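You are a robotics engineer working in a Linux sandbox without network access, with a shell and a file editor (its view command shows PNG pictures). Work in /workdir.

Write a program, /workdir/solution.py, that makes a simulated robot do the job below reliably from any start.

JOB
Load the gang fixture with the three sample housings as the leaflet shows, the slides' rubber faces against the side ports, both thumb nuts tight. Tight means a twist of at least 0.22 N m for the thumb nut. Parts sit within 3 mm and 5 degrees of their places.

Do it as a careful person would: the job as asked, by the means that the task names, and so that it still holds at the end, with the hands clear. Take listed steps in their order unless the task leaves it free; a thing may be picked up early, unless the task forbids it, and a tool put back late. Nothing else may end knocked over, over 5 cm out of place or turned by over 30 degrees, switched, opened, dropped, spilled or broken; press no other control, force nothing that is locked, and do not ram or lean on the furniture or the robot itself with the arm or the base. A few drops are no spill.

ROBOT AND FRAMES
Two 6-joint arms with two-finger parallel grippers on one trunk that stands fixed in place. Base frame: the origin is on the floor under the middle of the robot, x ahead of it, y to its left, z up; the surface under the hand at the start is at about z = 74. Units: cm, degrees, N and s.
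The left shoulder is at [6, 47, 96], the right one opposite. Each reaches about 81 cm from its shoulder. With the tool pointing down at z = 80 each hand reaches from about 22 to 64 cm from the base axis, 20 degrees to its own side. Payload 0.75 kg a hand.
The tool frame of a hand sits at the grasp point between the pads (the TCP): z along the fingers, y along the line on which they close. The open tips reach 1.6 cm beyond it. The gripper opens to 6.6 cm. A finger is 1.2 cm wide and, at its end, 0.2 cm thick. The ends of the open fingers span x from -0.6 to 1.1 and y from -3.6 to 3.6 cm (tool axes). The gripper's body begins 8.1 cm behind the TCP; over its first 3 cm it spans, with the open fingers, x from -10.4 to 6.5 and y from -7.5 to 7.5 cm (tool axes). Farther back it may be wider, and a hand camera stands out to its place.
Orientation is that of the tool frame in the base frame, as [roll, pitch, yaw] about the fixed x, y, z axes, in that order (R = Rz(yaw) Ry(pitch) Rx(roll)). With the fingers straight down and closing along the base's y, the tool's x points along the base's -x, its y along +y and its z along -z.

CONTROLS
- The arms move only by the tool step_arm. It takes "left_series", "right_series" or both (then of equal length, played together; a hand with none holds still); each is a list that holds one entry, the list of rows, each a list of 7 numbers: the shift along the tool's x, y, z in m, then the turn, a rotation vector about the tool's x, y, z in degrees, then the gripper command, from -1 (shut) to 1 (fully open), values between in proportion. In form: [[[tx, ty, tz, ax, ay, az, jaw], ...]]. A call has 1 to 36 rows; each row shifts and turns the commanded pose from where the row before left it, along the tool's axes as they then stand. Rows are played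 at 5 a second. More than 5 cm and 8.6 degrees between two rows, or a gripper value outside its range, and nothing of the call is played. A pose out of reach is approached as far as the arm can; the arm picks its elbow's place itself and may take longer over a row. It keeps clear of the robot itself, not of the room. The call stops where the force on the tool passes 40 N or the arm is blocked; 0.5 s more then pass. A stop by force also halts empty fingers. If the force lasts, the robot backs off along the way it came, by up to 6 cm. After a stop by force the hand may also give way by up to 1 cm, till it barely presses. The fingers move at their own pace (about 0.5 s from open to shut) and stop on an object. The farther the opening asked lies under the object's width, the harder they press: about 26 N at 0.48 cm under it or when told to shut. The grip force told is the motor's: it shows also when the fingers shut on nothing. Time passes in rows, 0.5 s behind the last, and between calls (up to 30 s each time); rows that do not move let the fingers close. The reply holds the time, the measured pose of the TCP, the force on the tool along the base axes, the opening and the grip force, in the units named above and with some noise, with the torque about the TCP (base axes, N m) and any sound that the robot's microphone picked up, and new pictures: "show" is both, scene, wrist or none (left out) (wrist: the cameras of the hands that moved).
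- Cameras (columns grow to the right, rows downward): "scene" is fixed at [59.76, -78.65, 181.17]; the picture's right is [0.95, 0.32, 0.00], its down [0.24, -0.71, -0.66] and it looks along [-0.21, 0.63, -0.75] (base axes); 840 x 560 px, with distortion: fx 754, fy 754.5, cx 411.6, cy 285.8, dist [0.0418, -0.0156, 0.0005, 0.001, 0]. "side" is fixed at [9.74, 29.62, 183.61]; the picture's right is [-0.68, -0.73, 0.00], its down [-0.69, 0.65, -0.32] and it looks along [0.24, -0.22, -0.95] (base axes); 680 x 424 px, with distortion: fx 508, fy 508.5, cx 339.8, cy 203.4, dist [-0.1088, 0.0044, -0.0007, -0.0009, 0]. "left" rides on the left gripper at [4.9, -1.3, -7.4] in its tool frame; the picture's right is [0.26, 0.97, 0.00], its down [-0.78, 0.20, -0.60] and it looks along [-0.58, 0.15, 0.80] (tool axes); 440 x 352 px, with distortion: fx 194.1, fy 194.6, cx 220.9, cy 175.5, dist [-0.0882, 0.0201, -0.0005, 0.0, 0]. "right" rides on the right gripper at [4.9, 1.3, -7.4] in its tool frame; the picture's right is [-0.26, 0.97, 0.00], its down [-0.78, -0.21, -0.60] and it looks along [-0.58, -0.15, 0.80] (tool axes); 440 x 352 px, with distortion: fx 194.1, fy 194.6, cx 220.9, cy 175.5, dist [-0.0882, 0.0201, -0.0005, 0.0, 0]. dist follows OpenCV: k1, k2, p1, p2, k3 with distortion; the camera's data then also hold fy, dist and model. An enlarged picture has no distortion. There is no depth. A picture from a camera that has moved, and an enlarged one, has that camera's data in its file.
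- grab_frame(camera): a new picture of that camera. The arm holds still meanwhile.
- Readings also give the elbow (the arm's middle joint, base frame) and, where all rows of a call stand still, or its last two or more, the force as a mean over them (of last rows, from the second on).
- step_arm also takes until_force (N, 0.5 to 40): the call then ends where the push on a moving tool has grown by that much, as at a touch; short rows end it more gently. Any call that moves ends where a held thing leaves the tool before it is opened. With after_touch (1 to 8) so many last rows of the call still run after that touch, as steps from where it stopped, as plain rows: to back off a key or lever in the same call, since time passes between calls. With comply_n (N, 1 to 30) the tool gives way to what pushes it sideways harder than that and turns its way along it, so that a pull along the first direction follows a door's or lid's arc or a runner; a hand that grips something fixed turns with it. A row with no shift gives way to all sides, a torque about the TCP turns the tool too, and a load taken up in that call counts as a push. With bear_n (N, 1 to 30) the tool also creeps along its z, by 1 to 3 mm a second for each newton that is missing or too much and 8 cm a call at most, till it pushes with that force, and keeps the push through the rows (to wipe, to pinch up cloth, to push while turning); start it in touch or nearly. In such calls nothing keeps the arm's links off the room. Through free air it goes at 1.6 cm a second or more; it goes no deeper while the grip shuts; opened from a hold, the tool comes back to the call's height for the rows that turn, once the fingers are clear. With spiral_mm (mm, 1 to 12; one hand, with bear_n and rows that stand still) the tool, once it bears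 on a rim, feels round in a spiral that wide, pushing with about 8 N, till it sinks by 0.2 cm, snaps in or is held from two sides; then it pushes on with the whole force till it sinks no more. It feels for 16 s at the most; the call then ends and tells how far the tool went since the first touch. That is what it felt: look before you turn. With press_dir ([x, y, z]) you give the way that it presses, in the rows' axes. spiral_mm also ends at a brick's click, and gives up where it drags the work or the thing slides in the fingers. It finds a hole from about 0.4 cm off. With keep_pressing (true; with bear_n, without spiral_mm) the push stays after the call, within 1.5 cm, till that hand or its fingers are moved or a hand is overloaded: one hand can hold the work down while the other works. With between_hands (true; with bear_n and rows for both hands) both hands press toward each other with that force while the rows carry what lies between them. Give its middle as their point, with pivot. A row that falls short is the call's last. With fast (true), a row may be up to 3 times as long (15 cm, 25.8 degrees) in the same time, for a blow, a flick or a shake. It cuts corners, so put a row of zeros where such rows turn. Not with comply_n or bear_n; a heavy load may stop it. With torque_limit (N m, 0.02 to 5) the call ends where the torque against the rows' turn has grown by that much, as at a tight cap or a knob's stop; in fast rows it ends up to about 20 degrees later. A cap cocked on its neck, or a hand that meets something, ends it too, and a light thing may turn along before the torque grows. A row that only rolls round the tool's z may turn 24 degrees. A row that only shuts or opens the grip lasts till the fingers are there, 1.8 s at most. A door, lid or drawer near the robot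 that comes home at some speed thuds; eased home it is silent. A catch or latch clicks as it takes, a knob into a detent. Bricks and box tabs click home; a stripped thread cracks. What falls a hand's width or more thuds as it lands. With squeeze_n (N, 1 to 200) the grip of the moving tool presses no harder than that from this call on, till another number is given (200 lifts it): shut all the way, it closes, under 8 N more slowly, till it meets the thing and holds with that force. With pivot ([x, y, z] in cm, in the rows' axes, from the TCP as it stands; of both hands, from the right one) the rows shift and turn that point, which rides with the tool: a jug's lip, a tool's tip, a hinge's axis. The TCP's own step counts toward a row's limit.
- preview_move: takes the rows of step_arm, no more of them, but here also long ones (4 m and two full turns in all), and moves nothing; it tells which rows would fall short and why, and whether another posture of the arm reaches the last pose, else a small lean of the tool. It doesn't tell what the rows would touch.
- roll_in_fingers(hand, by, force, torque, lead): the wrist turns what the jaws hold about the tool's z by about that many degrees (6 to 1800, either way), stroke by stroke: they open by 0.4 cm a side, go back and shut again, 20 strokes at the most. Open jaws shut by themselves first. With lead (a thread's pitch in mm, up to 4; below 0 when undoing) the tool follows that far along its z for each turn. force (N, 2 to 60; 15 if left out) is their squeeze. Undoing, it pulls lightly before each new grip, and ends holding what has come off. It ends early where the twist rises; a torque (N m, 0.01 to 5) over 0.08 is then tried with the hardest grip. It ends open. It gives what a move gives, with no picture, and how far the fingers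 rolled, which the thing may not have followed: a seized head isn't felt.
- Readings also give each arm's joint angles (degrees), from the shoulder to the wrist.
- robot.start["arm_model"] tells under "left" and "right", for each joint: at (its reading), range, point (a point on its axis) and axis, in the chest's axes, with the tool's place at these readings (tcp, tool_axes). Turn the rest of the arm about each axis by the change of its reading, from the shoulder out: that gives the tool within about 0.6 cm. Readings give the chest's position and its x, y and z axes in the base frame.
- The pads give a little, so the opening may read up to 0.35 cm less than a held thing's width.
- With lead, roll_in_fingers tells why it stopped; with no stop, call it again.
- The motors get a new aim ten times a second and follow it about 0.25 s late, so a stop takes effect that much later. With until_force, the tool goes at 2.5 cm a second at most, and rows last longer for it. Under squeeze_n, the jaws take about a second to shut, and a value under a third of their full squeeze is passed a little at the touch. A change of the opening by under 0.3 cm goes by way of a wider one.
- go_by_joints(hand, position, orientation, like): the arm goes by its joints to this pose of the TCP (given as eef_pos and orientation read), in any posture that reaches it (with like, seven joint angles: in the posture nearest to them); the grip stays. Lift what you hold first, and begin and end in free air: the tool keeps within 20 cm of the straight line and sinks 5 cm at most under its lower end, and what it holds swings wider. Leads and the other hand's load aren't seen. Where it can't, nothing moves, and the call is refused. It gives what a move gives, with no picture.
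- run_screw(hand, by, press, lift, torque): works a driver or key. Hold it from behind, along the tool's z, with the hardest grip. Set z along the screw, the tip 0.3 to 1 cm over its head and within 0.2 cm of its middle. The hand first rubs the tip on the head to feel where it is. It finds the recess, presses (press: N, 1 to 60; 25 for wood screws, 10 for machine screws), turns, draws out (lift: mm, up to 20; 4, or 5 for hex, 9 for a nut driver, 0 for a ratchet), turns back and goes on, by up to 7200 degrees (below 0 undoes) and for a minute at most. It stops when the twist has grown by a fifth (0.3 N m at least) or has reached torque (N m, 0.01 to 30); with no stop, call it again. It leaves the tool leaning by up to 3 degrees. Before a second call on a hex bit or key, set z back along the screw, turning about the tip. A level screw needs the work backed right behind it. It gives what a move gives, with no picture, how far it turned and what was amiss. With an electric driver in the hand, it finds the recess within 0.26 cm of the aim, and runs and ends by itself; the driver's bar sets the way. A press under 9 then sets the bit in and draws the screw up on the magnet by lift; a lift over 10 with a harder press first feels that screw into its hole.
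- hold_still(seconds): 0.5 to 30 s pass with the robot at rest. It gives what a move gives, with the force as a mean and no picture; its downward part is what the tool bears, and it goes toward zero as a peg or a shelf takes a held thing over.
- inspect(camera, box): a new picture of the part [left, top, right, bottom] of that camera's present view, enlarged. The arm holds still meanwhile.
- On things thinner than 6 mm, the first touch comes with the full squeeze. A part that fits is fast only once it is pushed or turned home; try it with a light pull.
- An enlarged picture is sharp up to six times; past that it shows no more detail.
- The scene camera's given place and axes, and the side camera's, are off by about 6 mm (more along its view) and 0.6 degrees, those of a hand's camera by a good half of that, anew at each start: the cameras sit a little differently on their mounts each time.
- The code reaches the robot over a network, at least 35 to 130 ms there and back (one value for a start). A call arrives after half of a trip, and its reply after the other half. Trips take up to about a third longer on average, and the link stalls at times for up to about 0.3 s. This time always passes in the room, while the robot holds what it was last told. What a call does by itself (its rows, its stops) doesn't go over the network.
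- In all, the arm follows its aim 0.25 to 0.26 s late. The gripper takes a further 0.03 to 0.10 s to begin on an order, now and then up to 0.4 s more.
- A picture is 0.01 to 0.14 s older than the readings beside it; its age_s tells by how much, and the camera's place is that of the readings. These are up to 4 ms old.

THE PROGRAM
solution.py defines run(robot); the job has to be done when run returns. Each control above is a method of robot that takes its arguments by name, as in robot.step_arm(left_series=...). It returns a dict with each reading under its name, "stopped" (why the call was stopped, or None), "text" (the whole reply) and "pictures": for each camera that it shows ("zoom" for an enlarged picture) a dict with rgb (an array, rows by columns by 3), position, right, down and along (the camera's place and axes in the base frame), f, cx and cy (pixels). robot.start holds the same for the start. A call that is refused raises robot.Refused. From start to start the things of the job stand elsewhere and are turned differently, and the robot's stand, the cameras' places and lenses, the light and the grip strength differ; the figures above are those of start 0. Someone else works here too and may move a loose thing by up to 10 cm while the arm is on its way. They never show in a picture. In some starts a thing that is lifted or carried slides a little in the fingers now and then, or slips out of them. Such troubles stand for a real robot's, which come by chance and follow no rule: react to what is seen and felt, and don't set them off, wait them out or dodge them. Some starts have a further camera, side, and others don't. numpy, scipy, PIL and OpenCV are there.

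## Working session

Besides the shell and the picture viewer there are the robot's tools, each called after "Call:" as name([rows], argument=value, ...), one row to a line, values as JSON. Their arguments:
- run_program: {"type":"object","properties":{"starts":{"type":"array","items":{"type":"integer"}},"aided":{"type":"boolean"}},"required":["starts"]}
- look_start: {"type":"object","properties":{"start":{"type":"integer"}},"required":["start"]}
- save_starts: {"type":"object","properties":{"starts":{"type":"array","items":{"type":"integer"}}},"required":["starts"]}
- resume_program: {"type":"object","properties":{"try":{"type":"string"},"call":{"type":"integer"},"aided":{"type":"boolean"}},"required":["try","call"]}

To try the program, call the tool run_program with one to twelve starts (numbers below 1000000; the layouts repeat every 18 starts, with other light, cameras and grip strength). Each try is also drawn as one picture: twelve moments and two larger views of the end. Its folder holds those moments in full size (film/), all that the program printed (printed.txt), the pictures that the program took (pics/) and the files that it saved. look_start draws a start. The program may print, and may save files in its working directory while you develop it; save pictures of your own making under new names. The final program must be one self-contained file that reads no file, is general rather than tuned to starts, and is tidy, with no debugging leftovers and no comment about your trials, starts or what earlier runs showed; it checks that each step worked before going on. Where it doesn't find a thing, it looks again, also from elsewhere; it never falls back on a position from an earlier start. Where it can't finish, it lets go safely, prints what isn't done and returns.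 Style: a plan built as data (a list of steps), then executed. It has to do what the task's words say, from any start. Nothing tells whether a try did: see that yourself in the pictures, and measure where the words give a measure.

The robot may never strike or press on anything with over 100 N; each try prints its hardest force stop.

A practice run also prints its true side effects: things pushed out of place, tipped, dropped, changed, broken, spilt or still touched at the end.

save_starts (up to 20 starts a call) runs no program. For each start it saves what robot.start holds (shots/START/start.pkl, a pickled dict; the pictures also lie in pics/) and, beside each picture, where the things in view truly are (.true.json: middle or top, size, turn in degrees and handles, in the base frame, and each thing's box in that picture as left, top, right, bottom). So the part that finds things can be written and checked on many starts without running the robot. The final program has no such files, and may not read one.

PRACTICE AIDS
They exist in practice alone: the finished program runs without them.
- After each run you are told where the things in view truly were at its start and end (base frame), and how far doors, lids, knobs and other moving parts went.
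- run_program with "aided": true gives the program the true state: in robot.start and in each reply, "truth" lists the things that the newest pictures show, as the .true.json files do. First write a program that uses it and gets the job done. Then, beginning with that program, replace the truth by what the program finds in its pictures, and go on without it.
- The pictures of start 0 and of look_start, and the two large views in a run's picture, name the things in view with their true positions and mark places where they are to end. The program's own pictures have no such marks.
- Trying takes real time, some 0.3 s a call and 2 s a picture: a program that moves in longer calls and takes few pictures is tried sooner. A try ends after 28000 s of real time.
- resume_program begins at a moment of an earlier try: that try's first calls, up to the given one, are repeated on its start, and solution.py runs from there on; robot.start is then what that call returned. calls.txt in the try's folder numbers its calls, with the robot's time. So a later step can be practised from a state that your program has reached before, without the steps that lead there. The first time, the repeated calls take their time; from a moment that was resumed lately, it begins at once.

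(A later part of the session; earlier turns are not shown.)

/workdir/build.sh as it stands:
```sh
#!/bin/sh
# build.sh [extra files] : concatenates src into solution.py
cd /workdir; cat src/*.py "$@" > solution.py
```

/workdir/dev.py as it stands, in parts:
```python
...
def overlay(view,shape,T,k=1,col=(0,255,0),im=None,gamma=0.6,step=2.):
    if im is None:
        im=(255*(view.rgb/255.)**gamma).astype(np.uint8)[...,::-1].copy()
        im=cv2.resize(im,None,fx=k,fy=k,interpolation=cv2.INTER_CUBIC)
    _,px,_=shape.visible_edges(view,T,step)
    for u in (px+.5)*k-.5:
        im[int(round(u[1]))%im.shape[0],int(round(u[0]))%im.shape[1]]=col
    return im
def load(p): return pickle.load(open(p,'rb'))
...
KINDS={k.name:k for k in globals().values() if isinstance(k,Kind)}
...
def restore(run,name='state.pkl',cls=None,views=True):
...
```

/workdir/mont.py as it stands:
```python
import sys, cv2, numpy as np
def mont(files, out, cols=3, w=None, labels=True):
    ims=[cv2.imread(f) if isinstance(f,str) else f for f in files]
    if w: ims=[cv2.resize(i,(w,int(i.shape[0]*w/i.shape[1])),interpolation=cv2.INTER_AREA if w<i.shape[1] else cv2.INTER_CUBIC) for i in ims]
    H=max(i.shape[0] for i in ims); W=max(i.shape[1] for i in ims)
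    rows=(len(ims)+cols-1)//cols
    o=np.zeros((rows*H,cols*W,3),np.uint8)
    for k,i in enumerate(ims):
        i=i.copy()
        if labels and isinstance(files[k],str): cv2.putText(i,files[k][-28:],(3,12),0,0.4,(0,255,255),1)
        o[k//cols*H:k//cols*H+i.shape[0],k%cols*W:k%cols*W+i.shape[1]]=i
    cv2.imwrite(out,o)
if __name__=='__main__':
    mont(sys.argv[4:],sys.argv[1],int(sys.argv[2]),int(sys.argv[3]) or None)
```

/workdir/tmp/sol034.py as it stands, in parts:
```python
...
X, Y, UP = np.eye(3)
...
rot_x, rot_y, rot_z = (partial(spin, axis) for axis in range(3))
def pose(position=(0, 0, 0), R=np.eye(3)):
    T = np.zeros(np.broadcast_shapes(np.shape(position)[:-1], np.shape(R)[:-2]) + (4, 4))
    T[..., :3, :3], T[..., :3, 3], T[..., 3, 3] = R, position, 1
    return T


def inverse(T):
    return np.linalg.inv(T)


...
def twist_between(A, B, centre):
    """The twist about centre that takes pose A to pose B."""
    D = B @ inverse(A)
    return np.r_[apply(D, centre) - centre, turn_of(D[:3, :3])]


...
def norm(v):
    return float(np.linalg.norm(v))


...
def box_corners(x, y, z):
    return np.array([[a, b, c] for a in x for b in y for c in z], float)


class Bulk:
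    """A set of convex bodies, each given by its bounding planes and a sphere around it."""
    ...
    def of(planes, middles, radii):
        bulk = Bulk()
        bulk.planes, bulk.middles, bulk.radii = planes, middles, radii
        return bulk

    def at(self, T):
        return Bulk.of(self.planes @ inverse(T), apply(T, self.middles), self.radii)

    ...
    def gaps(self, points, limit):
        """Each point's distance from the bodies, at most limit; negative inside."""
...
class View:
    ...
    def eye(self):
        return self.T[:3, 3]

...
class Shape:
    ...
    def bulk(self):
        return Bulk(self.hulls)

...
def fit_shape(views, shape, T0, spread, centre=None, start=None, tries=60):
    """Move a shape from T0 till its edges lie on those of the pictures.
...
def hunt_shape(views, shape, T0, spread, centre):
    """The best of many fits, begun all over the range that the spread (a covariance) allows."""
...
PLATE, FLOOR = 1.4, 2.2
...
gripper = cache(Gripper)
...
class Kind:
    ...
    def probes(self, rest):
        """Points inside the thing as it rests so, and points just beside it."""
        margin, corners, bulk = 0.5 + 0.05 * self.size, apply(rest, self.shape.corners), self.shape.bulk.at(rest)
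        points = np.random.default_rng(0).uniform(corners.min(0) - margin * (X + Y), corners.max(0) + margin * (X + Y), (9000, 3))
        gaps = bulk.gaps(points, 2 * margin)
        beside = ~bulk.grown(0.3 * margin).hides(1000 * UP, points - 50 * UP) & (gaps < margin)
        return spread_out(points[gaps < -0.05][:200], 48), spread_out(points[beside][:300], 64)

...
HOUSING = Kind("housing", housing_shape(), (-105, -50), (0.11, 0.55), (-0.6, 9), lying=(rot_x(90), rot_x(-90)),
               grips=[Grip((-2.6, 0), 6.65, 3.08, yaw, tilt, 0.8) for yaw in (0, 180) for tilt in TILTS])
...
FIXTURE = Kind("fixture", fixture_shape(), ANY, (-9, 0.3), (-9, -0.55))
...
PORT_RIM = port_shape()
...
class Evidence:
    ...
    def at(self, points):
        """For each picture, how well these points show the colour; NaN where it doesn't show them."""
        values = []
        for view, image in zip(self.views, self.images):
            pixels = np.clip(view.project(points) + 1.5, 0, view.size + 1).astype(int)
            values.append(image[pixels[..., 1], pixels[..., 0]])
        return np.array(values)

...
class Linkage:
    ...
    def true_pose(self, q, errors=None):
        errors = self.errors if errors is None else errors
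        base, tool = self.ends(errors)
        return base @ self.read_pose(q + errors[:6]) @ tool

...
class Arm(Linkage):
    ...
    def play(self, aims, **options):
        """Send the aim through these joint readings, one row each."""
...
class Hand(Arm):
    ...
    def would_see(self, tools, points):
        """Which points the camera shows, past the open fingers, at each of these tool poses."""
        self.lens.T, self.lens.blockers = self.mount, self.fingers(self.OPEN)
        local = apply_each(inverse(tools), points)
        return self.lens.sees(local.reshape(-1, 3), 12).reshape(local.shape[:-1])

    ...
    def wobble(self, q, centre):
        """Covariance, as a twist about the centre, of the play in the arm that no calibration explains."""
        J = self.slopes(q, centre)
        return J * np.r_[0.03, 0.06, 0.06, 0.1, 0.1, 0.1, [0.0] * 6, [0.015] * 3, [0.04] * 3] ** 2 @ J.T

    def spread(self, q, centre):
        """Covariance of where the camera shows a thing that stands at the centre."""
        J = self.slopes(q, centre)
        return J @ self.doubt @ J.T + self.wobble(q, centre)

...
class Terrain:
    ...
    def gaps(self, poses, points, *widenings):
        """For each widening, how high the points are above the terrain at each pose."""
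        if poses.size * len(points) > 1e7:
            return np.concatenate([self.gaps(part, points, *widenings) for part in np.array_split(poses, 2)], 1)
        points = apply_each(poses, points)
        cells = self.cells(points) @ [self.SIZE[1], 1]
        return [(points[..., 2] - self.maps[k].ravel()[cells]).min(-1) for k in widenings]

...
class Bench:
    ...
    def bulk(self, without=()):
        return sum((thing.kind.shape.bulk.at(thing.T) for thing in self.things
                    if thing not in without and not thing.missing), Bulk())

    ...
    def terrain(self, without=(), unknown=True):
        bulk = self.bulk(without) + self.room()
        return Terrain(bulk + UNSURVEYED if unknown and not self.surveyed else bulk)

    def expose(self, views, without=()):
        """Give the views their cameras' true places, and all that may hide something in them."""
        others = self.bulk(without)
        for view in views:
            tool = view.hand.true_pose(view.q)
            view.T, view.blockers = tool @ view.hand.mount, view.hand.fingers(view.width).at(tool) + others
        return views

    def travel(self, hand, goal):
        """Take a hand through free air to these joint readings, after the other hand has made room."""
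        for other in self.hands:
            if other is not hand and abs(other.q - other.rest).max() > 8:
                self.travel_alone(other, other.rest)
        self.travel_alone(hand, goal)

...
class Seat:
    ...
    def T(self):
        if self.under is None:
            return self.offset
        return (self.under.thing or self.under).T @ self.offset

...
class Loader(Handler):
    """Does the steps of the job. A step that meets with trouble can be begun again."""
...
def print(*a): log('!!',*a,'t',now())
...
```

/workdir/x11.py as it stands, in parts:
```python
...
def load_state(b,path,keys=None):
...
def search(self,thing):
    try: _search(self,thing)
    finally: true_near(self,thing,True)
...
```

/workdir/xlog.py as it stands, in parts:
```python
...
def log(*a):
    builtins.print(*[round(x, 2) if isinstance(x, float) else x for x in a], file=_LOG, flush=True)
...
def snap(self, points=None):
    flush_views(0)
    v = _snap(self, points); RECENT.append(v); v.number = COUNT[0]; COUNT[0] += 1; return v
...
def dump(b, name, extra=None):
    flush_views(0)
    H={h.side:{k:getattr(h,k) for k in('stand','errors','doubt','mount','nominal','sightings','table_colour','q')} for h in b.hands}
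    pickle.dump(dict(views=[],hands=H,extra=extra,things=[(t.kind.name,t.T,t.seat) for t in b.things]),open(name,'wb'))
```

```bash
cd /workdir && cat > t38.py <<'E'
from dev import *
import sys
run=sys.argv[1]; b=restore(run)
print([ (h.side,h.errors) for h in b.hands])
for n in map(int,sys.argv[2:]):
    v=b.views[n]; name,T0,T1,bl=v.fitted; v.blockers=Bulk.of(*bl)
    if name=='sleeve': T0=pose([-1.5,0,FLOOR]); name='housing'
    c=v.focus
    f=hunt_shape([v],KINDS[name].shape,T0,np.diag([.5,.5,.3,.7,.7,1])**2,c)
    print(n,name,v.side,v.q,twist_between(T0,f.T,c),round(f.share,2),f.count,'sd',np.sqrt(np.diag(v.hand.spread(v.q,c)))[:3])
E
python3 t38.py 034_start3 59 61 62; grep -E "look [0-9]+ (fixture|housing)" runs/034_start3/log.txt | sed 's/  */ /g; s/\[ /[/g; s/ \]/]/g; s/\b0\././g' | awk '$2>20 && $2<60' | head -30
```

```text
[('left', array([-0.15, -0.52,  1.05,  1.24,  1.68, -0.89, -5.96,  7.07, -0.04, -0.24,  0.08, -0.22,  0.01, -0.06,  0.09, -0.36, -0.14, -0.02])), ('right', array([ 0.14,  0.01, -0.  , -0.86, -0.17,  1.95, -1.04, -0.19,  0.13,  0.01,  0.16,  0.21,  0.05,  0.06, -0.02,  0.32,  0.12,  0.05]))]
59 housing left [-46.98  64.8   18.25  13.62  72.35 -32.54] [ 0.53 -0.14  0.21 -1.22 -0.16 -0.43] 0.46 234 sd [0.08 0.08 0.11]
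61 housing left [-47.2   60.51  24.71  14.19  69.22 -33.51] [ 0.09  0.24 -0.17  0.01 -0.24  0.59] 0.47 231 sd [0.08 0.08 0.11]
62 housing left [-47.11  62.07  23.3   14.69  69.6  -32.98] [ 0.47 -0.12  0.06  1.21  0.33  0.04] 0.52 279 sd [0.08 0.08 0.11]
 look 21 fixture 0 [.14 .05 -.01 -.17 -.13 -.2] .79 462 2.24
 look 21 housing 0 [-.11 .1 . -.05 .03 -.2] .76 323 .59
 look 27 fixture 0 [. . . . . .] .0 0 .0
 look 28 fixture 0 [.21 .1 .16 -.01 .01 .08] .91 344 5.03
 look 34 fixture 0 [-.12 .12 -.02 . . .12] .88 28 1.37
 look 36 fixture 0 [.38 -.07 .08 -.1 .01 .34] .88 112 7.93
 look 37 fixture 0 [.23 .02 .03 -.18 .12 .27] .77 225 3.79
 look 40 fixture 0 [. . . . . .] .0 0 .0
 look 41 fixture 0 [-.01 -.02 -. .13 .19 -.58] .75 218 2.26
 look 44 housing 0 [.23 -.03 .09 .01 .01 -.] .63 59 3.17
 look 45 housing 0 [.04 -.14 -.02 . -. .] .35 19 1.02
 look 55 housing 0 [-.04 .2 .02 . .01 -.] .6 90 1.88
 look 56 housing 0 [.04 .17 -.01 -.01 -. -.] .6 38 1.41
 look 59 housing 0 [.08 -.12 .06 -.01 -.01 .] .28 43 1.3
```

```bash
cd /workdir && sed -n 1,75p src/b_fit.py; sed -n '/^class Fit/,$p' src/b_fit.py
```

```text
# ---------------------------------------------------------------- bodies, pictures and model fitting

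def box_corners(x, y, z):
    return np.array([[a, b, c] for a in x for b in y for c in z], float)


class Bulk:
    """A set of convex bodies, each given by its bounding planes and a sphere around it."""

    SIDES = 16

    def __init__(self, hulls=()):
        self.planes = np.zeros((len(hulls), self.SIDES, 4))
        self.middles, self.radii = np.zeros((len(hulls), 3)), np.zeros(len(hulls))
        for k, corners in enumerate(hulls):
            planes = np.unique(ConvexHull(corners).equations.round(4), axis=0)
            self.planes[k] = np.resize(planes, (self.SIDES, 4))
            self.middles[k] = (corners.min(0) + corners.max(0)) / 2
            self.radii[k] = np.linalg.norm(corners - self.middles[k], axis=1).max()

    @staticmethod
    def of(planes, middles, radii):
        bulk = Bulk()
        bulk.planes, bulk.middles, bulk.radii = planes, middles, radii
        return bulk

    def at(self, T):
        return Bulk.of(self.planes @ inverse(T), apply(T, self.middles), self.radii)

    def grown(self, margin):
        return Bulk.of(self.planes - [0, 0, 0, margin], self.middles, self.radii + margin)

    def __add__(self, other):
        return Bulk.of(np.vstack([self.planes, other.planes]), np.vstack([self.middles, other.middles]),
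                       np.r_[self.radii, other.radii])

    def hides(self, eye, points, skin=0.02):
        """Which points lie behind one of the bodies as seen from the eye."""
        rays, towards = points - eye, self.middles - eye
        along = np.clip(unit(rays) @ towards.T, 0, np.linalg.norm(rays, axis=1, keepdims=True))
        point, body = np.nonzero((towards ** 2).sum(1) - along ** 2 < self.radii ** 2)
        start = (self.planes @ np.r_[eye, 1] + skin)[body]
        rate = (self.planes[body, :, :3] @ rays[point, :, None])[..., 0] + 1e-12
        at = -start / rate
        through = np.where(rate < 0, at, 0).max(1, initial=0) < np.where(rate > 0, at, 1).min(1, initial=1)
        return np.bincount(point[through], minlength=len(points)) > 0

    def gaps(self, points, limit):
        """Each point's distance from the bodies, at most limit; negative inside."""
        low, high = points.min(0) - limit, points.max(0) + limit
        near = np.nonzero(np.linalg.norm(self.middles - np.clip(self.middles, low, high), axis=1) < self.radii)[0]
        middles = self.middles[near]
        apart = (points ** 2).sum(1)[:, None] - 2 * points @ middles.T + (middles ** 2).sum(1)
        point, body = np.nonzero(apart < (self.radii[near] + limit) ** 2)
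        planes = self.planes[near[body]]
        gaps = np.full(len(points), float(limit))
        np.minimum.at(gaps, point, ((planes[..., :3] @ points[point, :, None])[..., 0] + planes[..., 3]).max(1))
        return gaps


class View:
    """A picture with its camera; T is the camera's pose (x right, y down, z along)."""

    def __init__(self, picture):
        u, _, vt = np.linalg.svd(np.array([picture["right"], picture["down"], picture["along"]], float).T)
        self.T = pose(picture["position"], u @ vt)
        self.rgb = np.asarray(picture["rgb"])
        self.size = np.array(self.rgb.shape[1::-1])
        self.f = np.array([picture["f"], picture.get("fy", picture["f"])], float)
        self.centre = np.array([picture["cx"], picture["cy"]], float) - PIXEL_ORIGIN
        self.dist = np.array(picture.get("dist", [0] * 5), float)
        self.blockers, self.blurred = Bulk(), {}

class Fit:
    """A shape's fitted pose, the information that the pictures gave on it, and the share of edges found."""

    def __init__(self, T, centre, information, share, count):
        self.T, self.centre, self.information, self.share, self.count = T, centre, information, share, count

    def temper(self, T0, spread, pixel_size):
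        """Allow for the model's own faults: what the picture shows only faintly is left as in T0."""
        weight, prior = min(1, 25 / (self.count + 1) * (pixel_size / 0.03) ** 2), np.linalg.inv(spread)
        pull = (self.information + prior) @ twist_between(T0, self.T, self.centre)
        twist = np.linalg.solve(self.information + prior / weight, pull)
        self.T = twisted(T0, twist, self.centre)
        return twist @ prior @ twist


def edge_rows(view, shape, T, centre, step):
    """A shape's visible edge pixels, their normals, and how a twist about centre moves them along these."""
    points, pixels, normals = shape.visible_edges(view, T, step)
    points = apply(T, points)
    slopes = ((view.project(points + 0.01 * np.eye(3)[:, None]) - pixels) * normals).sum(-1).T / 0.01
    return pixels, normals, np.hstack([slopes, np.radians(np.cross(points - centre, slopes))])


def settle(J, offsets, merits, prior, bias, starts, widths):
    """From each start, pull the model's edges onto the nearest edges found; gives the best outcome."""
    squares = (J[:, :, None] * J[:, None]).reshape(len(J), 36)
    steps = starts
    for width in widths:
        miss = offsets.T[:, None].astype(np.float32) - (steps @ J.T).astype(np.float32)
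        pulls = (merits.T[:, None].astype(np.float32) * np.exp(-0.5 * (miss / float(width)) ** 2)) ** 2 + 1e-12
        total = pulls.sum(0)
        weights, aims = np.sqrt(total), (pulls * miss).sum(0) / total + steps @ J.T
        quality = weights.sum(1) / 4 - 0.5 * ((steps + bias) @ prior * (steps + bias)).sum(1)
        keep = np.argsort(-quality)[:max(4, int(0.7 * len(steps)))]
        weights, aims = weights[keep] / (2 * width) ** 2, aims[keep]
        information = (weights @ squares).reshape(-1, 6, 6)
        steps = np.linalg.solve(information + prior, ((weights * aims) @ J - prior @ bias)[..., None])[..., 0]
    return steps[0], information[0]


def fit_shape(views, shape, T0, spread, centre=None, start=None, tries=60):
    """Move a shape from T0 till its edges lie on those of the pictures.

    spread gives the expected errors of T0 as a twist about centre: six deviations or a covariance.
    """
    centre = apply(T0, shape.middle) if centre is None else centre
    spread = np.asarray(spread, float)
    prior = np.diag(spread ** -2.0) if spread.ndim == 1 else np.linalg.inv(spread)
    T, doubt = (T0, np.linalg.inv(prior)) if start is None else (start, np.linalg.inv(prior) / 3)
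    random, failed = np.random.default_rng(0), Fit(T0, centre, np.zeros((6, 6)), 0.0, 0)
    J = np.vstack([edge_rows(view, shape, T, centre, 8)[2] for view in views])
    if len(J) < 4:
        return failed
    scale = 2 ** int(np.clip(np.log2(np.sqrt((J @ doubt * J).sum(1).mean()) / 2.5 + 1e-6), 0, 3))
    stages = [(scale, 12)] + [(scale >> k, 7) for k in range(1, 4) if scale >> k] + [(1, 5), (1, 2)]
    for number, (scale, reach) in enumerate(stages):
        bias = twist_between(T0, T, centre)
        rows = [(view, *edge_rows(view, shape, T, centre + bias[:3], 4 * scale)) for view in views]
        rows = [(J / scale, *view.edge_peaks(pixels, normals, reach, scale, min(reach, 5)))
                for view, pixels, normals, J in rows if len(J)]
        if not rows:
            return failed
        J, offsets, merits = (np.vstack(part) for part in zip(*rows))
        starts, widths = np.zeros((1, 6)), (1.0, 0.8, 0.7, 0.6, 0.6)
        if reach > 2:
            if number:
                doubt = np.linalg.inv(prior + J.T @ J / len(J) * (6 / reach) ** 2)
            starts = np.vstack([starts, random.normal(size=(tries, 6)) @ np.linalg.cholesky(doubt).T])
            widths = np.geomspace(0.25 * reach, 0.8, 9)
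        few = slice(None, None, 1 + len(J) // 450 if reach > 2 else 1)
        step, information = settle(J[few], offsets[few], merits[few], prior, bias, starts, widths)
        T = twisted(T, step, centre + bias[:3])
    on_edge = ((np.abs(offsets - (J @ step)[:, None]) < 1.1) & (merits > 0.33)).any(1)
    return Fit(T, centre, information, float(on_edge.mean()), int(on_edge.sum()))


def hunt_shape(views, shape, T0, spread, centre):
    """The best of many fits, begun all over the range that the spread (a covariance) allows."""
    def merit(fit):
        twist = twist_between(T0, fit.T, centre)
        return fit.share * min(1, fit.count / 40) - 0.003 * twist @ np.linalg.solve(spread, twist)

    twists = np.random.default_rng(0).normal(size=(15, 6)) @ np.linalg.cholesky(spread).T
    starts = [None] + [twisted(T0, twist, centre) for twist in twists]
    return max((fit_shape(views, shape, T0, spread, centre, start, 100) for start in starts), key=merit)
```

```bash
cd /workdir && sed -n 75,135p src/b_fit.py; cat > t39.py <<'E'
from dev import *
import sys
run=sys.argv[1]; b=restore(run); ims=[]
for n in map(int,sys.argv[2:]):
    v=b.views[n]; name,T0,T1,bl=v.fitted; v.blockers=Bulk.of(*bl)
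    if name=='sleeve': T0=pose([-1.5,0,FLOOR]); name='housing'
    c=v.focus
    for S in(PORT_RIM,):
        f=hunt_shape([v],S,T0,np.diag([.4,.4,.25,.2,.2,.6])**2,c)
        print(n,twist_between(T0,f.T,c),round(f.share,2),f.count)
    im=overlay(v,HOUSING.shape,f.T,1.4,(255,0,255),step=4); im=overlay(v,S,f.T,1.4,im=im,step=2); ims.append(im)
cv2.imwrite('tmp/a.png',np.hstack(ims))
E
python3 t39.py 034_start3 59 61
```

```text
    @property
    def eye(self):
        return self.T[:3, 3]

    def project(self, points):
        c = (np.asarray(points, float) - self.eye) @ self.T[:3, :3]
        depth = np.maximum(c[..., 2], 1e-3)
        x, y = c[..., 0] / depth, c[..., 1] / depth
        k1, k2, p1, p2, k3 = self.dist
        r = np.minimum(x * x + y * y, 3.0)
        g = 1 + r * (k1 + r * (k2 + r * k3))
        flat = np.stack([x * g + 2 * p1 * x * y + p2 * (r + 2 * x * x),
                         y * g + p1 * (r + 2 * y * y) + 2 * p2 * x * y], -1)
        return flat * self.f + self.centre

    def inside(self, pixels, margin=0):
        return ((pixels >= margin) & (pixels <= self.size - 1 - margin)).all(-1)

    def rays(self, pixels):
        pixels = np.asarray(pixels, float)
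        flat = ((pixels - self.centre) / self.f).reshape(-1, 1, 2)
        flat = cv2.undistortPoints(flat, np.eye(3), self.dist).reshape(pixels.shape)
        return unit(np.concatenate([flat, np.ones_like(flat[..., :1])], -1) @ self.T[:3, :3].T)

    def on_level(self, pixels, z):
        rays = self.rays(pixels)
        return self.eye + rays * (z - self.eye[2]) / np.minimum(rays[..., 2:], -1e-3)

    def sees(self, points, margin=3):
        points = np.atleast_2d(points)
        seen = self.inside(self.project(points), margin)
        seen[seen] = ~self.blockers.hides(self.eye, points[seen])
        return seen

    def pixel_size(self, point):
        return max(float((point - self.eye) @ self.T[:3, 2]), 4.0) / self.f[0]

    def colours(self, table):
        """Hue, saturation and lightness of each pixel, relative to the table's colour."""
        levels = np.log(cv2.GaussianBlur(self.rgb.astype(np.float32), (0, 0), 0.8) + 8) - table
        red, blue = levels[..., 0] - levels[..., 1], levels[..., 2] - levels[..., 1]
        return np.degrees(np.arctan2(blue, red)), np.hypot(red, blue), levels.mean(-1)

    def edge_peaks(self, pixels, normals, reach, scale, count=5):
        """Offsets along the normals at which the picture has edges, and how clear these are (0 to 1)."""
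        if scale not in self.blurred:
            image = cv2.GaussianBlur(np.log(self.rgb.astype(np.float32) + 18), (0, 0), 0.8 * scale)
            thin = image[::scale, ::scale][::3]
            noise = np.percentile(np.sqrt(((thin[:, 2:] - thin[:, :-2]) ** 2).mean(-1)), 45)
            self.blurred[scale] = image, max(float(noise), 0.004 * np.sqrt(scale))
        image, noise = self.blurred[scale]
        steps = np.arange(-reach - 2, reach + 3)
        at = pixels[:, None] + scale * steps[:, None] * normals[:, None]
        along = scale * normals[:, None, ::-1] * [1.5, -1.5]
        profile = sum(sample(image, at + k * along) for k in (-1, 0, 1)) / 3
        size = np.sqrt(((profile[:, 2:] - profile[:, :-2]) ** 2).mean(-1)) / noise
        left, mid, right = size[:, :-2], size[:, 1:-1], size[:, 2:]
        peak = (mid >= left) & (mid > right) & (mid > 1.8)
        offsets = steps[2:-2] + np.where(peak, 0.5 * (left - right) / np.minimum(left - 2 * mid + right, -1e-6), 0)
        merits = np.where(peak, mid / (mid + 5), 0)
59 [ 0.47 -0.48  0.26  0.    0.03  0.  ] 0.62 79
61 [ 0.32 -0.13  0.17 -0.01  0.04 -0.  ] 0.6 88
```

View /workdir/tmp/a.png

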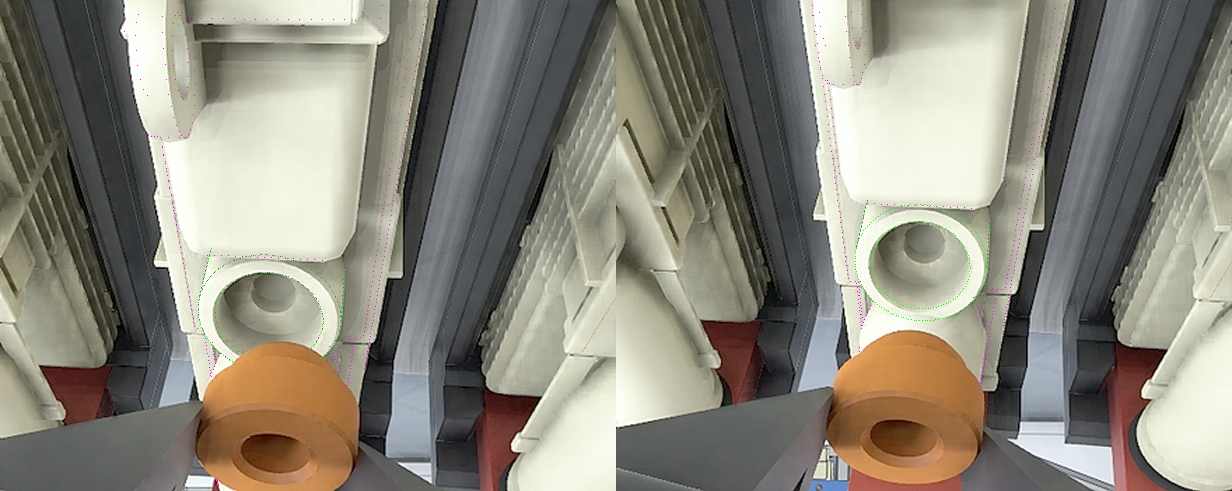

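```bash
cd /workdir && cat > t40.py <<'E'
from dev import *
import sys
run=sys.argv[1]; b=restore(run); ims=[]
for n in map(int,sys.argv[2:]):
    v=b.views[n]; name,T0,T1,bl=v.fitted; B=Bulk.of(*bl)
    H=pose([-1.5,0,FLOOR]); c=v.focus
    k=len(FIXTURE.shape.bulk.radii); far=norm(B.middles[:,None]-FIXTURE.shape.bulk.middles,axis=2).min(1)>1e-3 if False else np.linalg.norm(B.middles[:,None]-FIXTURE.shape.bulk.middles,axis=2).min(1)>1e-3
    v.blockers=Bulk.of(B.planes[far],B.middles[far],B.radii[far])+HOUSING.shape.bulk.at(H)
    f=hunt_shape([v],FIXTURE.shape,pose(),np.diag([.4,.4,.25,.7,.7,.6])**2,c)
    print(n,twist_between(pose(),f.T,c),round(f.share,2),f.count, v.eye, v.q)
    im=overlay(v,FIXTURE.shape,pose(),1.4,(255,0,255),step=4); im=overlay(v,FIXTURE.shape,f.T,1.4,im=im,step=2); ims.append(im)
cv2.imwrite('tmp/a.png',np.hstack(ims))
E
python3 t40.py 034_start3 59 61 62; python3 - <<'E'
import json,glob
fs=sorted(glob.glob('/workdir/runs/034_start3/pics/*zoom*.json'))
print(len(fs)); print(open(fs[55]).read()[:700])
E
```

```text
59 [ 0.49 -0.39  0.17  0.08 -0.48 -0.21] 0.66 984 [-8.59  0.75 19.7 ] [-46.98  64.8   18.25  13.62  72.35 -32.54]
61 [ 0.36 -0.09  0.11 -0.08 -0.33 -0.13] 0.69 1088 [-8.92  0.86 20.8 ] [-47.2   60.51  24.71  14.19  69.22 -33.51]
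62 [ 0.38 -0.19  0.27  0.25  0.48  0.11] 0.68 1081 [-8.67  0.93 19.89] [-47.11  62.07  23.3   14.69  69.6  -32.98]
65
{"position": [47.44, 1.65, 94.15], "right": [0.0518, 0.9883, -0.1434], "down": [0.4447, 0.1058, 0.8894], "along": [0.8942, -0.1099, -0.4339], "f": 794.3, "cx": 200.2, "cy": 524.9, "age_s": 0.034}
```

```bash
cd /workdir && cat > x15.py <<'E'
def run(robot):
    start=int(re.search(r'start(\d+)',os.getcwd()).group(1))
    b=Loader(robot); keep=[{k:getattr(h,k) for k in('sag','slack','aim','command','in_step','opening')} for h in b.hands]
    load_state(b,f'/workdir/runs/033_start{start}/step3.pkl')
    for h,k in zip(b.hands,keep): h.__dict__.update(k)
    def shot(h,prev):
        q=h.q.copy(); r=dict(h.reply); v=h.snap(box_corners((-8,8),(-13,13),(2,6))); v.extra=dict(q=q,raw=r[h.side+'_joint angles'],aim=h.aim.copy(),slack=h.slack.copy(),prev=prev,ft=r[h.side+'_contact_force']); h.q=q
        log(v.number,h.side,q,v.q-q)
    h=b.hands[0]; log([k for k in robot.inspect(camera='left',box=[0,0,100,80]).keys()])
    q0=np.array([-47.1,60.5,22,14.2,70,-33])
    p=h.q.copy(); b.travel(h,q0); shot(h,p)
    for k in range(11):
        p=h.q.copy(); h.play([h.aim+np.r_[0,0,0,0,0,(-1)**k*1.]]); shot(h,p)
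    rnd=np.random.default_rng(0)
    for h in b.hands:
        q=rnd.uniform([-75,2,22,-55,22,-150],[75,66,110,55,112,150],(300000,6)); q[::2,2]=rnd.uniform(22,40,150000); T=h.true_pose(q)
        k=(T[:,2,3]>14)&(T[:,2,3]<25)&(T[:,2,2]<-.55)&(abs(T[:,1,3])<18)&(abs(T[:,0,3])<14); q,T=q[k],T[k]
        k=(b.terrain().gaps(T,gripper(h.sign,6.6).body,2)[0]>2.5)&(b.terrain().gaps(T,gripper(h.sign,6.6).tips,2)[0]>2); q,T=q[k][:2000],T[k][:2000]
        k=h.would_see(T,FIXTURE.probes(pose())[0]).mean(1)>.55
        for g in q[k][:26]:
            p=h.q.copy(); b.travel(h,g); shot(h,p)
    dump(b,'state.pkl')
E
./build.sh xlog.py x11.py x15.py
```

```text
(no output)
```

Call:
run_program(starts=[3,1], aided=true)

```text
start 3: the program ran to its end; ended at 307 s after 141 calls; force stops 0; side effects: none; picture: runs/037_start3/film.png
truly, at the start (base frame, cm): sample housing middle [61.3, 22.7, 79.2], turned 154.0 degrees; blanking slide middle [43.0, -24.3, 79.9], turned -81.0 degrees; sealing sleeve middle [36.0, -8.1, 74.9], turned 8.0 degrees; test nipple middle [65.1, -22.9, 75.8], turned -76.0 degrees; sample housing middle [55.5, 35.1, 79.2], turned 180.0 degrees; blanking slide middle [47.7, -23.6, 79.9], turned -81.0 degrees; sealing sleeve middle [37.2, 6.1, 74.9], turned 137.0 degrees; test nipple middle [52.0, -42.9, 75.8], turned 164.0 degrees; sample housing middle [63.5, 44.2, 79.2], turned -175.0 degrees; blanking slide middle [52.5, -22.9, 79.9], turned -81.0 degrees; sealing sleeve middle [36.3, -29.2, 74.9], turned 163.0 degrees; test nipple middle [67.4, -38.0, 75.8], turned 66.0 degrees; clamp bar middle [43.0, 1.0, 74.6], turned -90.0 degrees; thumb nut middle [37.9, 23.2, 74.9], turned 5.0 degrees; thumb nut middle [42.6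, 41.1, 74.9], turned -105.0 degrees; brown mailer left front ear middle [39.2, -72.1, 74.1], turned to -0.0 degrees (shut 90.0, open 0.0)
truly, at the end (base frame, cm): sample housing middle [61.3, 22.7, 79.2], turned 154.0 degrees; blanking slide middle [43.0, -24.3, 79.9], turned -81.0 degrees; sealing sleeve middle [36.0, -8.1, 74.9], turned 8.0 degrees; test nipple middle [65.1, -22.9, 75.8], turned -76.0 degrees; sample housing middle [55.5, 35.1, 79.2], turned 180.0 degrees; blanking slide middle [47.7, -23.6, 79.9], turned -81.0 degrees; sealing sleeve middle [37.2, 6.1, 74.9], turned 137.0 degrees; test nipple middle [52.0, -42.9, 75.8], turned 164.0 degrees; sample housing middle [63.5, 44.2, 79.2], turned -175.0 degrees; blanking slide middle [52.5, -22.9, 79.9], turned -81.0 degrees; sealing sleeve middle [36.3, -29.2, 74.9], turned 163.0 degrees; test nipple middle [67.4, -38.0, 75.8], turned 66.0 degrees; clamp bar middle [43.0, 1.0, 74.6], turned -90.0 degrees; thumb nut middle [37.9, 23.2, 74.9], turned 5.0 degrees; thumb nut middle [42.6, 41.1, 74.9], turned -105.0 degrees; slide holder middle [47.8, -23.6, 75.5], turned -81.0 degrees
truly, parts that move: brown mailer left front ear turns from 90 (shut) to 0 (open) degrees: -0 at the start, -0 to -0 on the way, -0 at the end; brown mailer left inner wall turns from 90 (shut) to 0 (open) degrees: 0 at the start, 0 to 0 on the way, 0 at the end

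start 1: the program ran to its end; ended at 286 s after 140 calls; force stops 0; side effects: none; picture: runs/037_start1/film.png
truly, at the start (base frame, cm): sample housing middle [67.3, 25.6, 79.2], turned -16.0 degrees; blanking slide middle [50.9, -24.2, 79.9], turned -95.0 degrees; sealing sleeve middle [52.3, -43.2, 74.9], turned 135.0 degrees; test nipple middle [36.7, -5.9, 75.8], turned -167.0 degrees; sample housing middle [60.9, 36.8, 79.2], turned -13.0 degrees; blanking slide middle [55.7, -24.6, 79.9], turned -95.0 degrees; sealing sleeve middle [68.7, -41.8, 74.9], turned 145.0 degrees; test nipple middle [44.9, -36.7, 75.8], turned 54.0 degrees; sample housing middle [57.0, 46.8, 79.2], turned 174.0 degrees; blanking slide middle [60.5, -25.0, 79.9], turned -95.0 degrees; sealing sleeve middle [37.2, -20.3, 74.9], turned -130.0 degrees; test nipple middle [60.8, -19.0, 75.1], turned 9.0 degrees; clamp bar middle [42.0, 0.4, 74.6], turned -88.0 degrees; thumb nut middle [41.3, 28.0, 74.9], turned -116.0 degrees; thumb nut middle [46.1, 35.9, 74.9], turned -27.0 degrees; slide holder middle [55.7, -24.6, 75.5], turned -95.0 degrees
truly, at the end (base frame, cm): sample housing middle [67.3, 25.6, 79.2], turned -16.0 degrees; blanking slide middle [50.9, -24.2, 79.9], turned -95.0 degrees; sealing sleeve middle [52.3, -43.2, 74.9], turned 135.0 degrees; test nipple middle [36.7, -5.9, 75.8], turned -167.0 degrees; sample housing middle [60.9, 36.8, 79.2], turned -13.0 degrees; blanking slide middle [55.7, -24.6, 79.9], turned -95.0 degrees; sealing sleeve middle [68.7, -41.8, 74.9], turned 145.0 degrees; test nipple middle [44.9, -36.7, 75.8], turned 54.0 degrees; sample housing middle [57.0, 46.8, 79.2], turned 174.0 degrees; blanking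 slide middle [60.5, -25.0, 79.9], turned -95.0 degrees; sealing sleeve middle [37.2, -20.3, 74.9], turned -130.0 degrees; test nipple middle [60.8, -19.0, 75.1], turned 9.0 degrees; clamp bar middle [42.0, 0.4, 74.6], turned -88.0 degrees; thumb nut middle [41.3, 28.0, 74.9], turned -116.0 degrees; thumb nut middle [46.1, 35.9, 74.9], turned -27.0 degrees; slide holder middle [55.7, -24.6, 75.5], turned -95.0 degrees
truly, parts that move: brown mailer left inner wall turns from 90 (shut) to 0 (open) degrees: 0 at the start, 0 to 0 on the way, 0 at the end
```

```bash
cd /workdir && head -2 runs/037_start3/log.txt | cut -c1-400; cat > t41.py <<'E'
from dev import *
import sys
run=sys.argv[1]; b=restore(run); out=[]
b.expose(b.views,b.things[:1])
for v in b.views:
    c=3*UP
    f=max((fit_shape([v],FIXTURE.shape,pose(),np.array([.4,.4,.3,.6,.6,.6])*k,c,tries=150) for k in(.5,1.5)),key=lambda f:f.share)
    out.append(dict(side=v.side,q=v.q,cam=inverse(f.T)@v.T,info=f.information,share=f.share,count=f.count,tw=twist_between(pose(),f.T,c),**{'x'+k:x for k,x in v.extra.items()}))
pickle.dump(out,open(f'tmp/cal_{run}.pkl','wb'))
for o in out[:12]: print(o['xq'][[1,2,4]],(o['q']-o['xq'])[[1,2,4]],o['tw'],round(o['share'],2))
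for side in('left','right'): print(side,np.std([o['tw'] for o in out[12:] if o['side']==side and o['share']>.6],0))
E
python3 t41.py 037_start3 > tmp/o1 & python3 t41.py 037_start1 > tmp/o2; wait; cat tmp/o1; tail -8 tmp/o2
```

```text
['stopped', 'text', '3.76 times; it has an f, cx and cy of its own', 'truth', 'pictures']
0 left [-46.98  61.78  21.8   13.61  70.72 -32.5 ] [-0.03  0.29 -0.52  0.06  0.33  0.07]
[61.78 21.8  70.72] [ 0.29 -0.52  0.33] [ 1.25 -0.93  0.92  0.49 -0.86 -0.1 ] 0.49
[62.42 20.49 71.14] [ 0.07 -0.15  0.12] [ 0.54 -0.27  0.25  0.07  0.07 -0.04] 0.78
[63.82 19.68 71.33] [ 0.27  0.09 -0.41] [ 0.42 -0.13 -0.07  0.35  0.37 -0.03] 0.78
[63.27 18.92 72.05] [ 0.58 -1.22  0.3 ] [ 0.67 -0.41  0.28  0.05  0.07 -0.05] 0.77
[63.67 20.78 70.49] [ 0.17 -0.26  0.25] [ 0.51 -0.27  0.24  0.05  0.13 -0.01] 0.79
[62.85 22.4  69.64] [ 0.19 -0.37  0.3 ] [ 0.45 -0.2   0.23  0.04  0.12 -0.03] 0.78
[62.1  21.63 70.45] [-0.   -0.25  0.13] [ 0.49 -0.23  0.24  0.06  0.04 -0.01] 0.78
[62.59 21.81 70.02] [-0.05  0.12 -0.  ] [ 0.47 -0.19  0.22  0.02  0.07 -0.05] 0.78
[62.03 21.32 70.68] [ 0.13 -0.28  0.21] [ 0.5  -0.24  0.22  0.03  0.05 -0.03] 0.77
[62.42 21.39 70.35] [ 0.06 -0.09  0.04] [ 0.49 -0.22  0.23  0.02  0.08 -0.04] 0.77
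[62.47 21.81 69.94] [ 0.22 -0.45  0.34] [ 0.47 -0.22  0.24  0.03  0.07 -0.01] 0.78
[62.46 20.44 71.39] [ 0.38 -1.12  0.46] [ 0.6  -0.32  0.27  0.06  0.04 -0.04] 0.77
left [0.17 0.14 0.19 0.25 0.35 0.12]
right [0.02 0.05 0.03 0.06 0.14 0.05]
[62.5  20.33 71.25] [-0.4   0.74 -0.37] [ 0.04 -0.1   0.09  0.16  0.21  0.12] 0.76
[62.74 20.6  70.66] [-0.4   0.72 -0.32] [ 0.02 -0.15  0.09  0.15  0.2   0.13] 0.75
[62.92 21.87 70.02] [-0.23  0.41 -0.11] [-0.02 -0.13  0.02  0.19  0.21  0.12] 0.76
[62.9  19.43 71.64] [-0.24  0.4  -0.16] [ 0.05 -0.13  0.09  0.17  0.2   0.15] 0.76
[62.91 22.37 69.83] [-0.43  0.7  -0.31] [ 0.04 -0.13  0.17  0.13  0.13  0.13] 0.74
[62.05 24.11 68.85] [-0.25  0.36 -0.03] [-0.03 -0.07  0.1   0.24  0.2   0.17] 0.74
left [0.08 0.09 0.11 0.22 0.39 0.15]
right [0.06 0.06 0.06 0.12 0.14 0.1 ]
```

```bash
cd /workdir && cat > t42.py <<'E'
from dev import *
import sys
def extra_q(q,p):
    # p: gravity flex q2,q4,q6,r5; gains 6
    r=np.radians; a2=r(q[1]+11.31); a4=r(q[1]+q[2]); a6=a4+r(q[4])
    d=np.zeros(6)
    d[1]=p[0]*(np.sin(a2)-.7)+p[10]*(np.sin(a4)-.9); d[2]=p[1]*(np.sin(a4)-.9)+p[11]*np.sin(a6); d[4]=p[2]*np.sin(a6); d[3]=p[3]*np.sin(r(q[3]))
    return d+p[4:10]*(q-[0,40,50,0,80,0])/50
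for run in sys.argv[1:]:
  b=restore(run,views=False); D=load(f'tmp/cal_{run}.pkl')
  for h in b.hands:
    O=[o for o in D if o['side']==h.side and o['share']>.6]; c=3*UP
    print(run,h.side,len(O),'old',h.errors,'sd',np.sqrt(np.diag(h.doubt))[:6])
    for name,sig in (('plain',np.full(12,1e-4)),('flex',np.r_[[2]*4,[1e-4]*6,2,2]),('gain',np.r_[[1e-4]*4,[2]*6,1e-4,1e-4])):
        def tws(x): return np.array([twist_between(h.true_pose(o['q']+extra_q(o['q'],x[18:]),x[:18])@h.mount,o['cam'],c) for o in O])
        W=[np.linalg.cholesky(np.linalg.inv(np.linalg.inv(o['info']+1e-3*np.eye(6))+h.wobble(o['q'],c))).T for o in O]
        def res(x): return np.r_[np.concatenate([w@t for w,t in zip(W,tws(x))]),x/np.r_[h.DOUBT,sig]]
        r=least_squares(res,np.r_[h.errors,np.zeros(12)],loss='soft_l1',f_scale=2,x_scale=np.r_[h.DOUBT,sig])
        print(' ',name,round(r.cost),np.std(tws(r.x),0),r.x[:6],r.x[6:12] if name=='plain' else r.x[18:][sig>1])
E
python3 t42.py 037_start3 > tmp/o1 & python3 t42.py 037_start1 > tmp/o2; wait; cat tmp/o1 tmp/o2 | sed 's/  */ /g; s/\[ /[/g; s/ \]/]/g; s/\b0\././g'
```

```text
037_start3 left 36 old [-.15 -.52 1.05 1.24 1.68 -.89 -5.96 7.07 -.04 -.24 .08 -.22 .01 -.06 .09 -.36 -.14 -.02] sd [1.92 .24 .19 .07 .09 .41]
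 plain 281 [.15 .11 .18 .2 .29 .12] [-.17 .67 -.6 1.31 1.7 -1.1] [-6.55 7.41 .68 .28 .26 -.24]
 flex 264 [.15 .1 .16 .21 .31 .11] [-.19 .99 -.67 1.29 1.61 -1.12] [-.69 -.61 .15 -.06 .57 .17]
 gain 246 [.15 .11 .16 .19 .29 .12] [-.32 .96 -.41 1.3 1.47 -1.13] [-.41 -.47 -.18 -.03 .02 -.03]
037_start3 right 26 old [.14 .01 -. -.86 -.17 1.95 -1.04 -.19 .13 .01 .16 .21 .05 .06 -.02 .32 .12 .05] sd [1.92 .28 .25 .08 .09 .41]
 plain 34 [.03 .03 .03 .07 .12 .04] [.15 .12 .05 -.79 -.11 2.04] [-.98 -.1 -.01 -.11 -.15 .2]
 flex 33 [.03 .03 .03 .07 .12 .04] [.12 .15 .11 -.79 -.12 2.03] [-.03 .26 .01 -.03 -.38 -.09]
 gain 32 [.03 .03 .03 .07 .12 .05] [.11 -.02 .14 -.81 -.07 2.04] [.12 -.02 -.02 -.01 .01 .]
037_start1 left 38 old [-.19 -.38 .41 1.05 .86 .39 -6.4 7.06 -.29 -.06 .15 -.27 -.16 -. .23 -.27 -.14 .] sd [1.92 .26 .2 .08 .1 .42]
 plain 116 [.05 .05 .09 .15 .21 .08] [-.21 .09 -.11 1.05 .82 .28] [-6.57 7.18 .21 .22 .13 -.32]
 flex 114 [.05 .05 .09 .15 .21 .08] [-.2 .08 -.03 1.04 .8 .28] [-.23 -1.09 .11 . 1.08 -.13]
 gain 113 [.05 .05 .09 .14 .21 .08] [-.2 .13 -.14 1.05 .82 .3] [-.08 -. .07 .01 .11 -.02]
037_start1 right 26 old [-.04 -.25 .34 .45 -.39 -.85 -.59 -.17 .36 .02 .19 -.06 .04 .08 -.05 .38 -.02 -.02] sd [1.92 .27 .24 .08 .09 .41]
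 plain 55 [.04 .05 .06 .11 .15 .08] [-.03 -.18 .53 .57 -.59 -.85] [-.47 -.23 .4 .02 .05 -.02]
 flex 53 [.04 .05 .06 .11 .15 .08] [-.01 -.03 .54 .56 -.64 -.85] [-.31 -.24 .1 -.11 .83 .01]
 gain 51 [.04 .04 .05 .1 .15 .08] [-.02 -.22 .61 .54 -.59 -.85] [.1 -.09 -.03 -.03 -.04 -.02]
```

```bash
cd /workdir && cat > t43.py <<'E'
from dev import *
import sys
run=sys.argv[1]; b=restore(run,views=False); D=load(f'tmp/cal_{run}.pkl'); h=b.hands[0]
for o in sorted([o for o in D[12:] if o['side']=='left'],key=lambda o:o['q'][2]):
    a=np.radians(o['q'][0]); t=o['tw']; R=rot_z(o['q'][0])
    print(o['xq'].round(),(o['q']-o['xq'])[2].round(1),t[:3]@R,t[3:]@R,round(o['share'],2))
E
python3 t43.py 037_start3 | sed 's/  */ /g; s/\[ /[/g; s/ \]/]/g; s/\b0\././g'
```

```text
[-49. 57. 23. 6. 91. -8.] -.4 [.4 .1 .27] [-.31 .06 -.23] .84
[-57. 55. 24. 27. 83. -28.] -.4 [.24 .25 .22] [-.02 .07 -.05] .79
[-30. 54. 24. 1. 81. 83.] .2 [.45 .06 .25] [.11 -.31 -.21] .76
[-16. 65. 24. -37. 74. 58.] -.0 [.44 -.16 .32] [-.59 -.41 -.28] .8
[-49. 58. 24. 33. 68. 107.] .3 [.86 .26 1.02] [.47 -1.31 -.03] .79
[-30. 54. 25. -10. 75. 93.] .7 [1.1 .26 .14] [.75 -.86 .01] .47
[-46. 58. 26. 23. 92. 82.] -.0 [.29 .14 .15] [-.09 -.46 -.29] .84
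[-27. 53. 28. -30. 90. -90.] .6 [.23 -.11 .19] [-.57 -.31 -.33] .81
[-20. 56. 30. -46. 63. -62.] .3 [.17 -.07 .26] [-.44 -.06 -.39] .78
[-43. 55. 31. -29. 53. -142.] .3 [.23 .01 .09] [-.12 .17 -.35] .86
[-36. 57. 32. -28. 75. -78.] .1 [.18 -.02 .12] [-.31 .13 -.15] .81
[-61. 58. 33. 51. 62. 139.] -.1 [.09 .19 .12] [-.15 .04 -.2] .82
[-39. 61. 33. 7. 35. 145.] .2 [.2 .13 .1] [.04 .16 -.34] .83
[-16. 54. 33. -54. 79. 131.] .4 [.18 -.19 .29] [-.52 -.01 -.37] .82
[-39. 54. 34. 24. 47. 109.] .3 [.15 .16 .11] [.16 -.03 -.14] .84
[-51. 48. 38. 18. 67. -84.] .3 [-.01 .17 .05] [-.15 .02 -.12] .82
[-38. 46. 40. 6. 53. 97.] .2 [.12 .13 .17] [.35 -.26 -.09] .77
[-51. 53. 40. 7. 53. -126.] .3 [.07 .15 .1] [-.3 .09 -.1] .81
[-55. 48. 49. 29. 83. 43.] -.2 [.06 .07 .14] [-.27 .02 -.17] .79
[-58. 45. 65. 45. 72. -9.] -.0 [-.02 .08 .11] [-.24 -.01 -.11] .81
[-42. 29. 71. 27. 40. 110.] .1 [.02 .12 .07] [-.01 -.69 -.17] .83
[-58. 33. 71. 44. 84. -4.] -.1 [-.09 .04 .07] [-.17 -.04 -.05] .83
[-50. 27. 81. 26. 33. -115.] .1 [-.06 .11 .1] [-.58 .32 -.07] .74
[-52. 23. 87. 12. 24. 140.] .4 [-.02 .12 .07] [-.02 -.11 .02] .83
[-25. 18. 105. -54. 40. 145.] .0 [.06 -.04 .09] [-.48 -.2 -.02] .85
[-52. 14. 109. 51. 40. 117.] .2 [-.14 -.05 .05] [-.46 -.11 -.25] .82
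```

```bash
cd /workdir && cat > t44.py <<'E'
from dev import *
import sys
for run in ('037_start3','037_start1'):
  b=restore(run,views=False); D=load(f'tmp/cal_{run}.pkl')
  for h in b.hands:
    O=[o for o in D if o['side']==h.side and o['share']>.7]
    raw=np.array([np.delete(o['xraw'],2)*[h.sign,1,1,h.sign,1,h.sign] for o in O]); q=np.array([o['q'] for o in O])
    print(run,h.side,'raw-pic',(raw-q).mean(0),(raw-q).std(0),'q3',np.abs([o['xraw'][2] for o in O]).max())
    E=np.array([np.r_[o['tw'][:3]@rot_z(o['q'][0]),o['tw'][3:]@rot_z(o['q'][0])] for o in O])
    for lo,hi in((0,21),(21,24),(24,29),(29,36),(36,55),(55,120)):
        k=(q[:,2]>lo)&(q[:,2]<=hi)
        if k.any(): print('   ',lo,hi,k.sum(),np.median(E[k],0))
E
python3 t44.py | sed 's/  */ /g; s/\[ /[/g; s/ \]/]/g; s/\b0\././g'
```

```text
037_start3 left raw-pic [.05 -.01 . -.06 .01 .02] [.04 .15 .38 .17 .26 .13] q3 .0
 0 21 5 [.57 .21 .25 -.02 .1 -.04]
 21 24 8 [.47 .2 .23 -.04 .07 -.04]
 24 29 5 [.44 .06 .25 -.09 -.41 -.28]
 29 36 7 [.18 .01 .12 -.15 .04 -.34]
 36 55 4 [.06 .14 .12 -.21 .02 -.11]
 55 120 7 [-.02 .08 .07 -.24 -.11 -.07]
037_start3 right raw-pic [-.08 -. . .11 .04 -.02] [.08 .26 .54 .22 .32 .21] q3 .0
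 21 24 3 [-.04 .02 .06 .31 .05 .08]
 24 29 2 [. .04 -.01 .17 -.13 .08]
 29 36 4 [.01 .02 .02 .14 -.15 .04]
 36 55 12 [-. .05 .04 .15 -.02 .05]
 55 120 5 [.01 .03 .04 .24 .01 .11]
037_start1 left raw-pic [.03 .34 -.64 -.05 .32 .11] [.06 .22 .45 .21 .32 .27] q3 .0
 0 21 3 [.13 -.05 .1 -.03 .26 .15]
 21 24 9 [.1 -.08 .09 -.02 .25 .12]
 24 29 7 [.08 -.02 .07 .02 .01 -.09]
 29 36 6 [.02 .11 -.12 -.24 -.16 -.18]
 36 55 4 [.03 -. .06 -.36 .11 .01]
 55 120 5 [-.08 .12 -.05 -.03 -.18 .06]
037_start1 right raw-pic [-.06 -.17 .34 .19 -.11 -.03] [.05 .32 .62 .11 .29 .18] q3 .0
 0 21 1 [-. .02 -.1 .02 -.03 -.02]
 21 24 1 [-.02 -.01 -.03 -.13 -.06 -.1]
 24 29 4 [-.12 .01 -. .02 .26 -.09]
 29 36 3 [-.08 .02 -.02 -.11 -.14 .01]
 36 55 12 [-.07 .02 -.03 -.01 .03 -.04]
 55 120 5 [.03 -.02 .01 -.01 .07 -.08]
```

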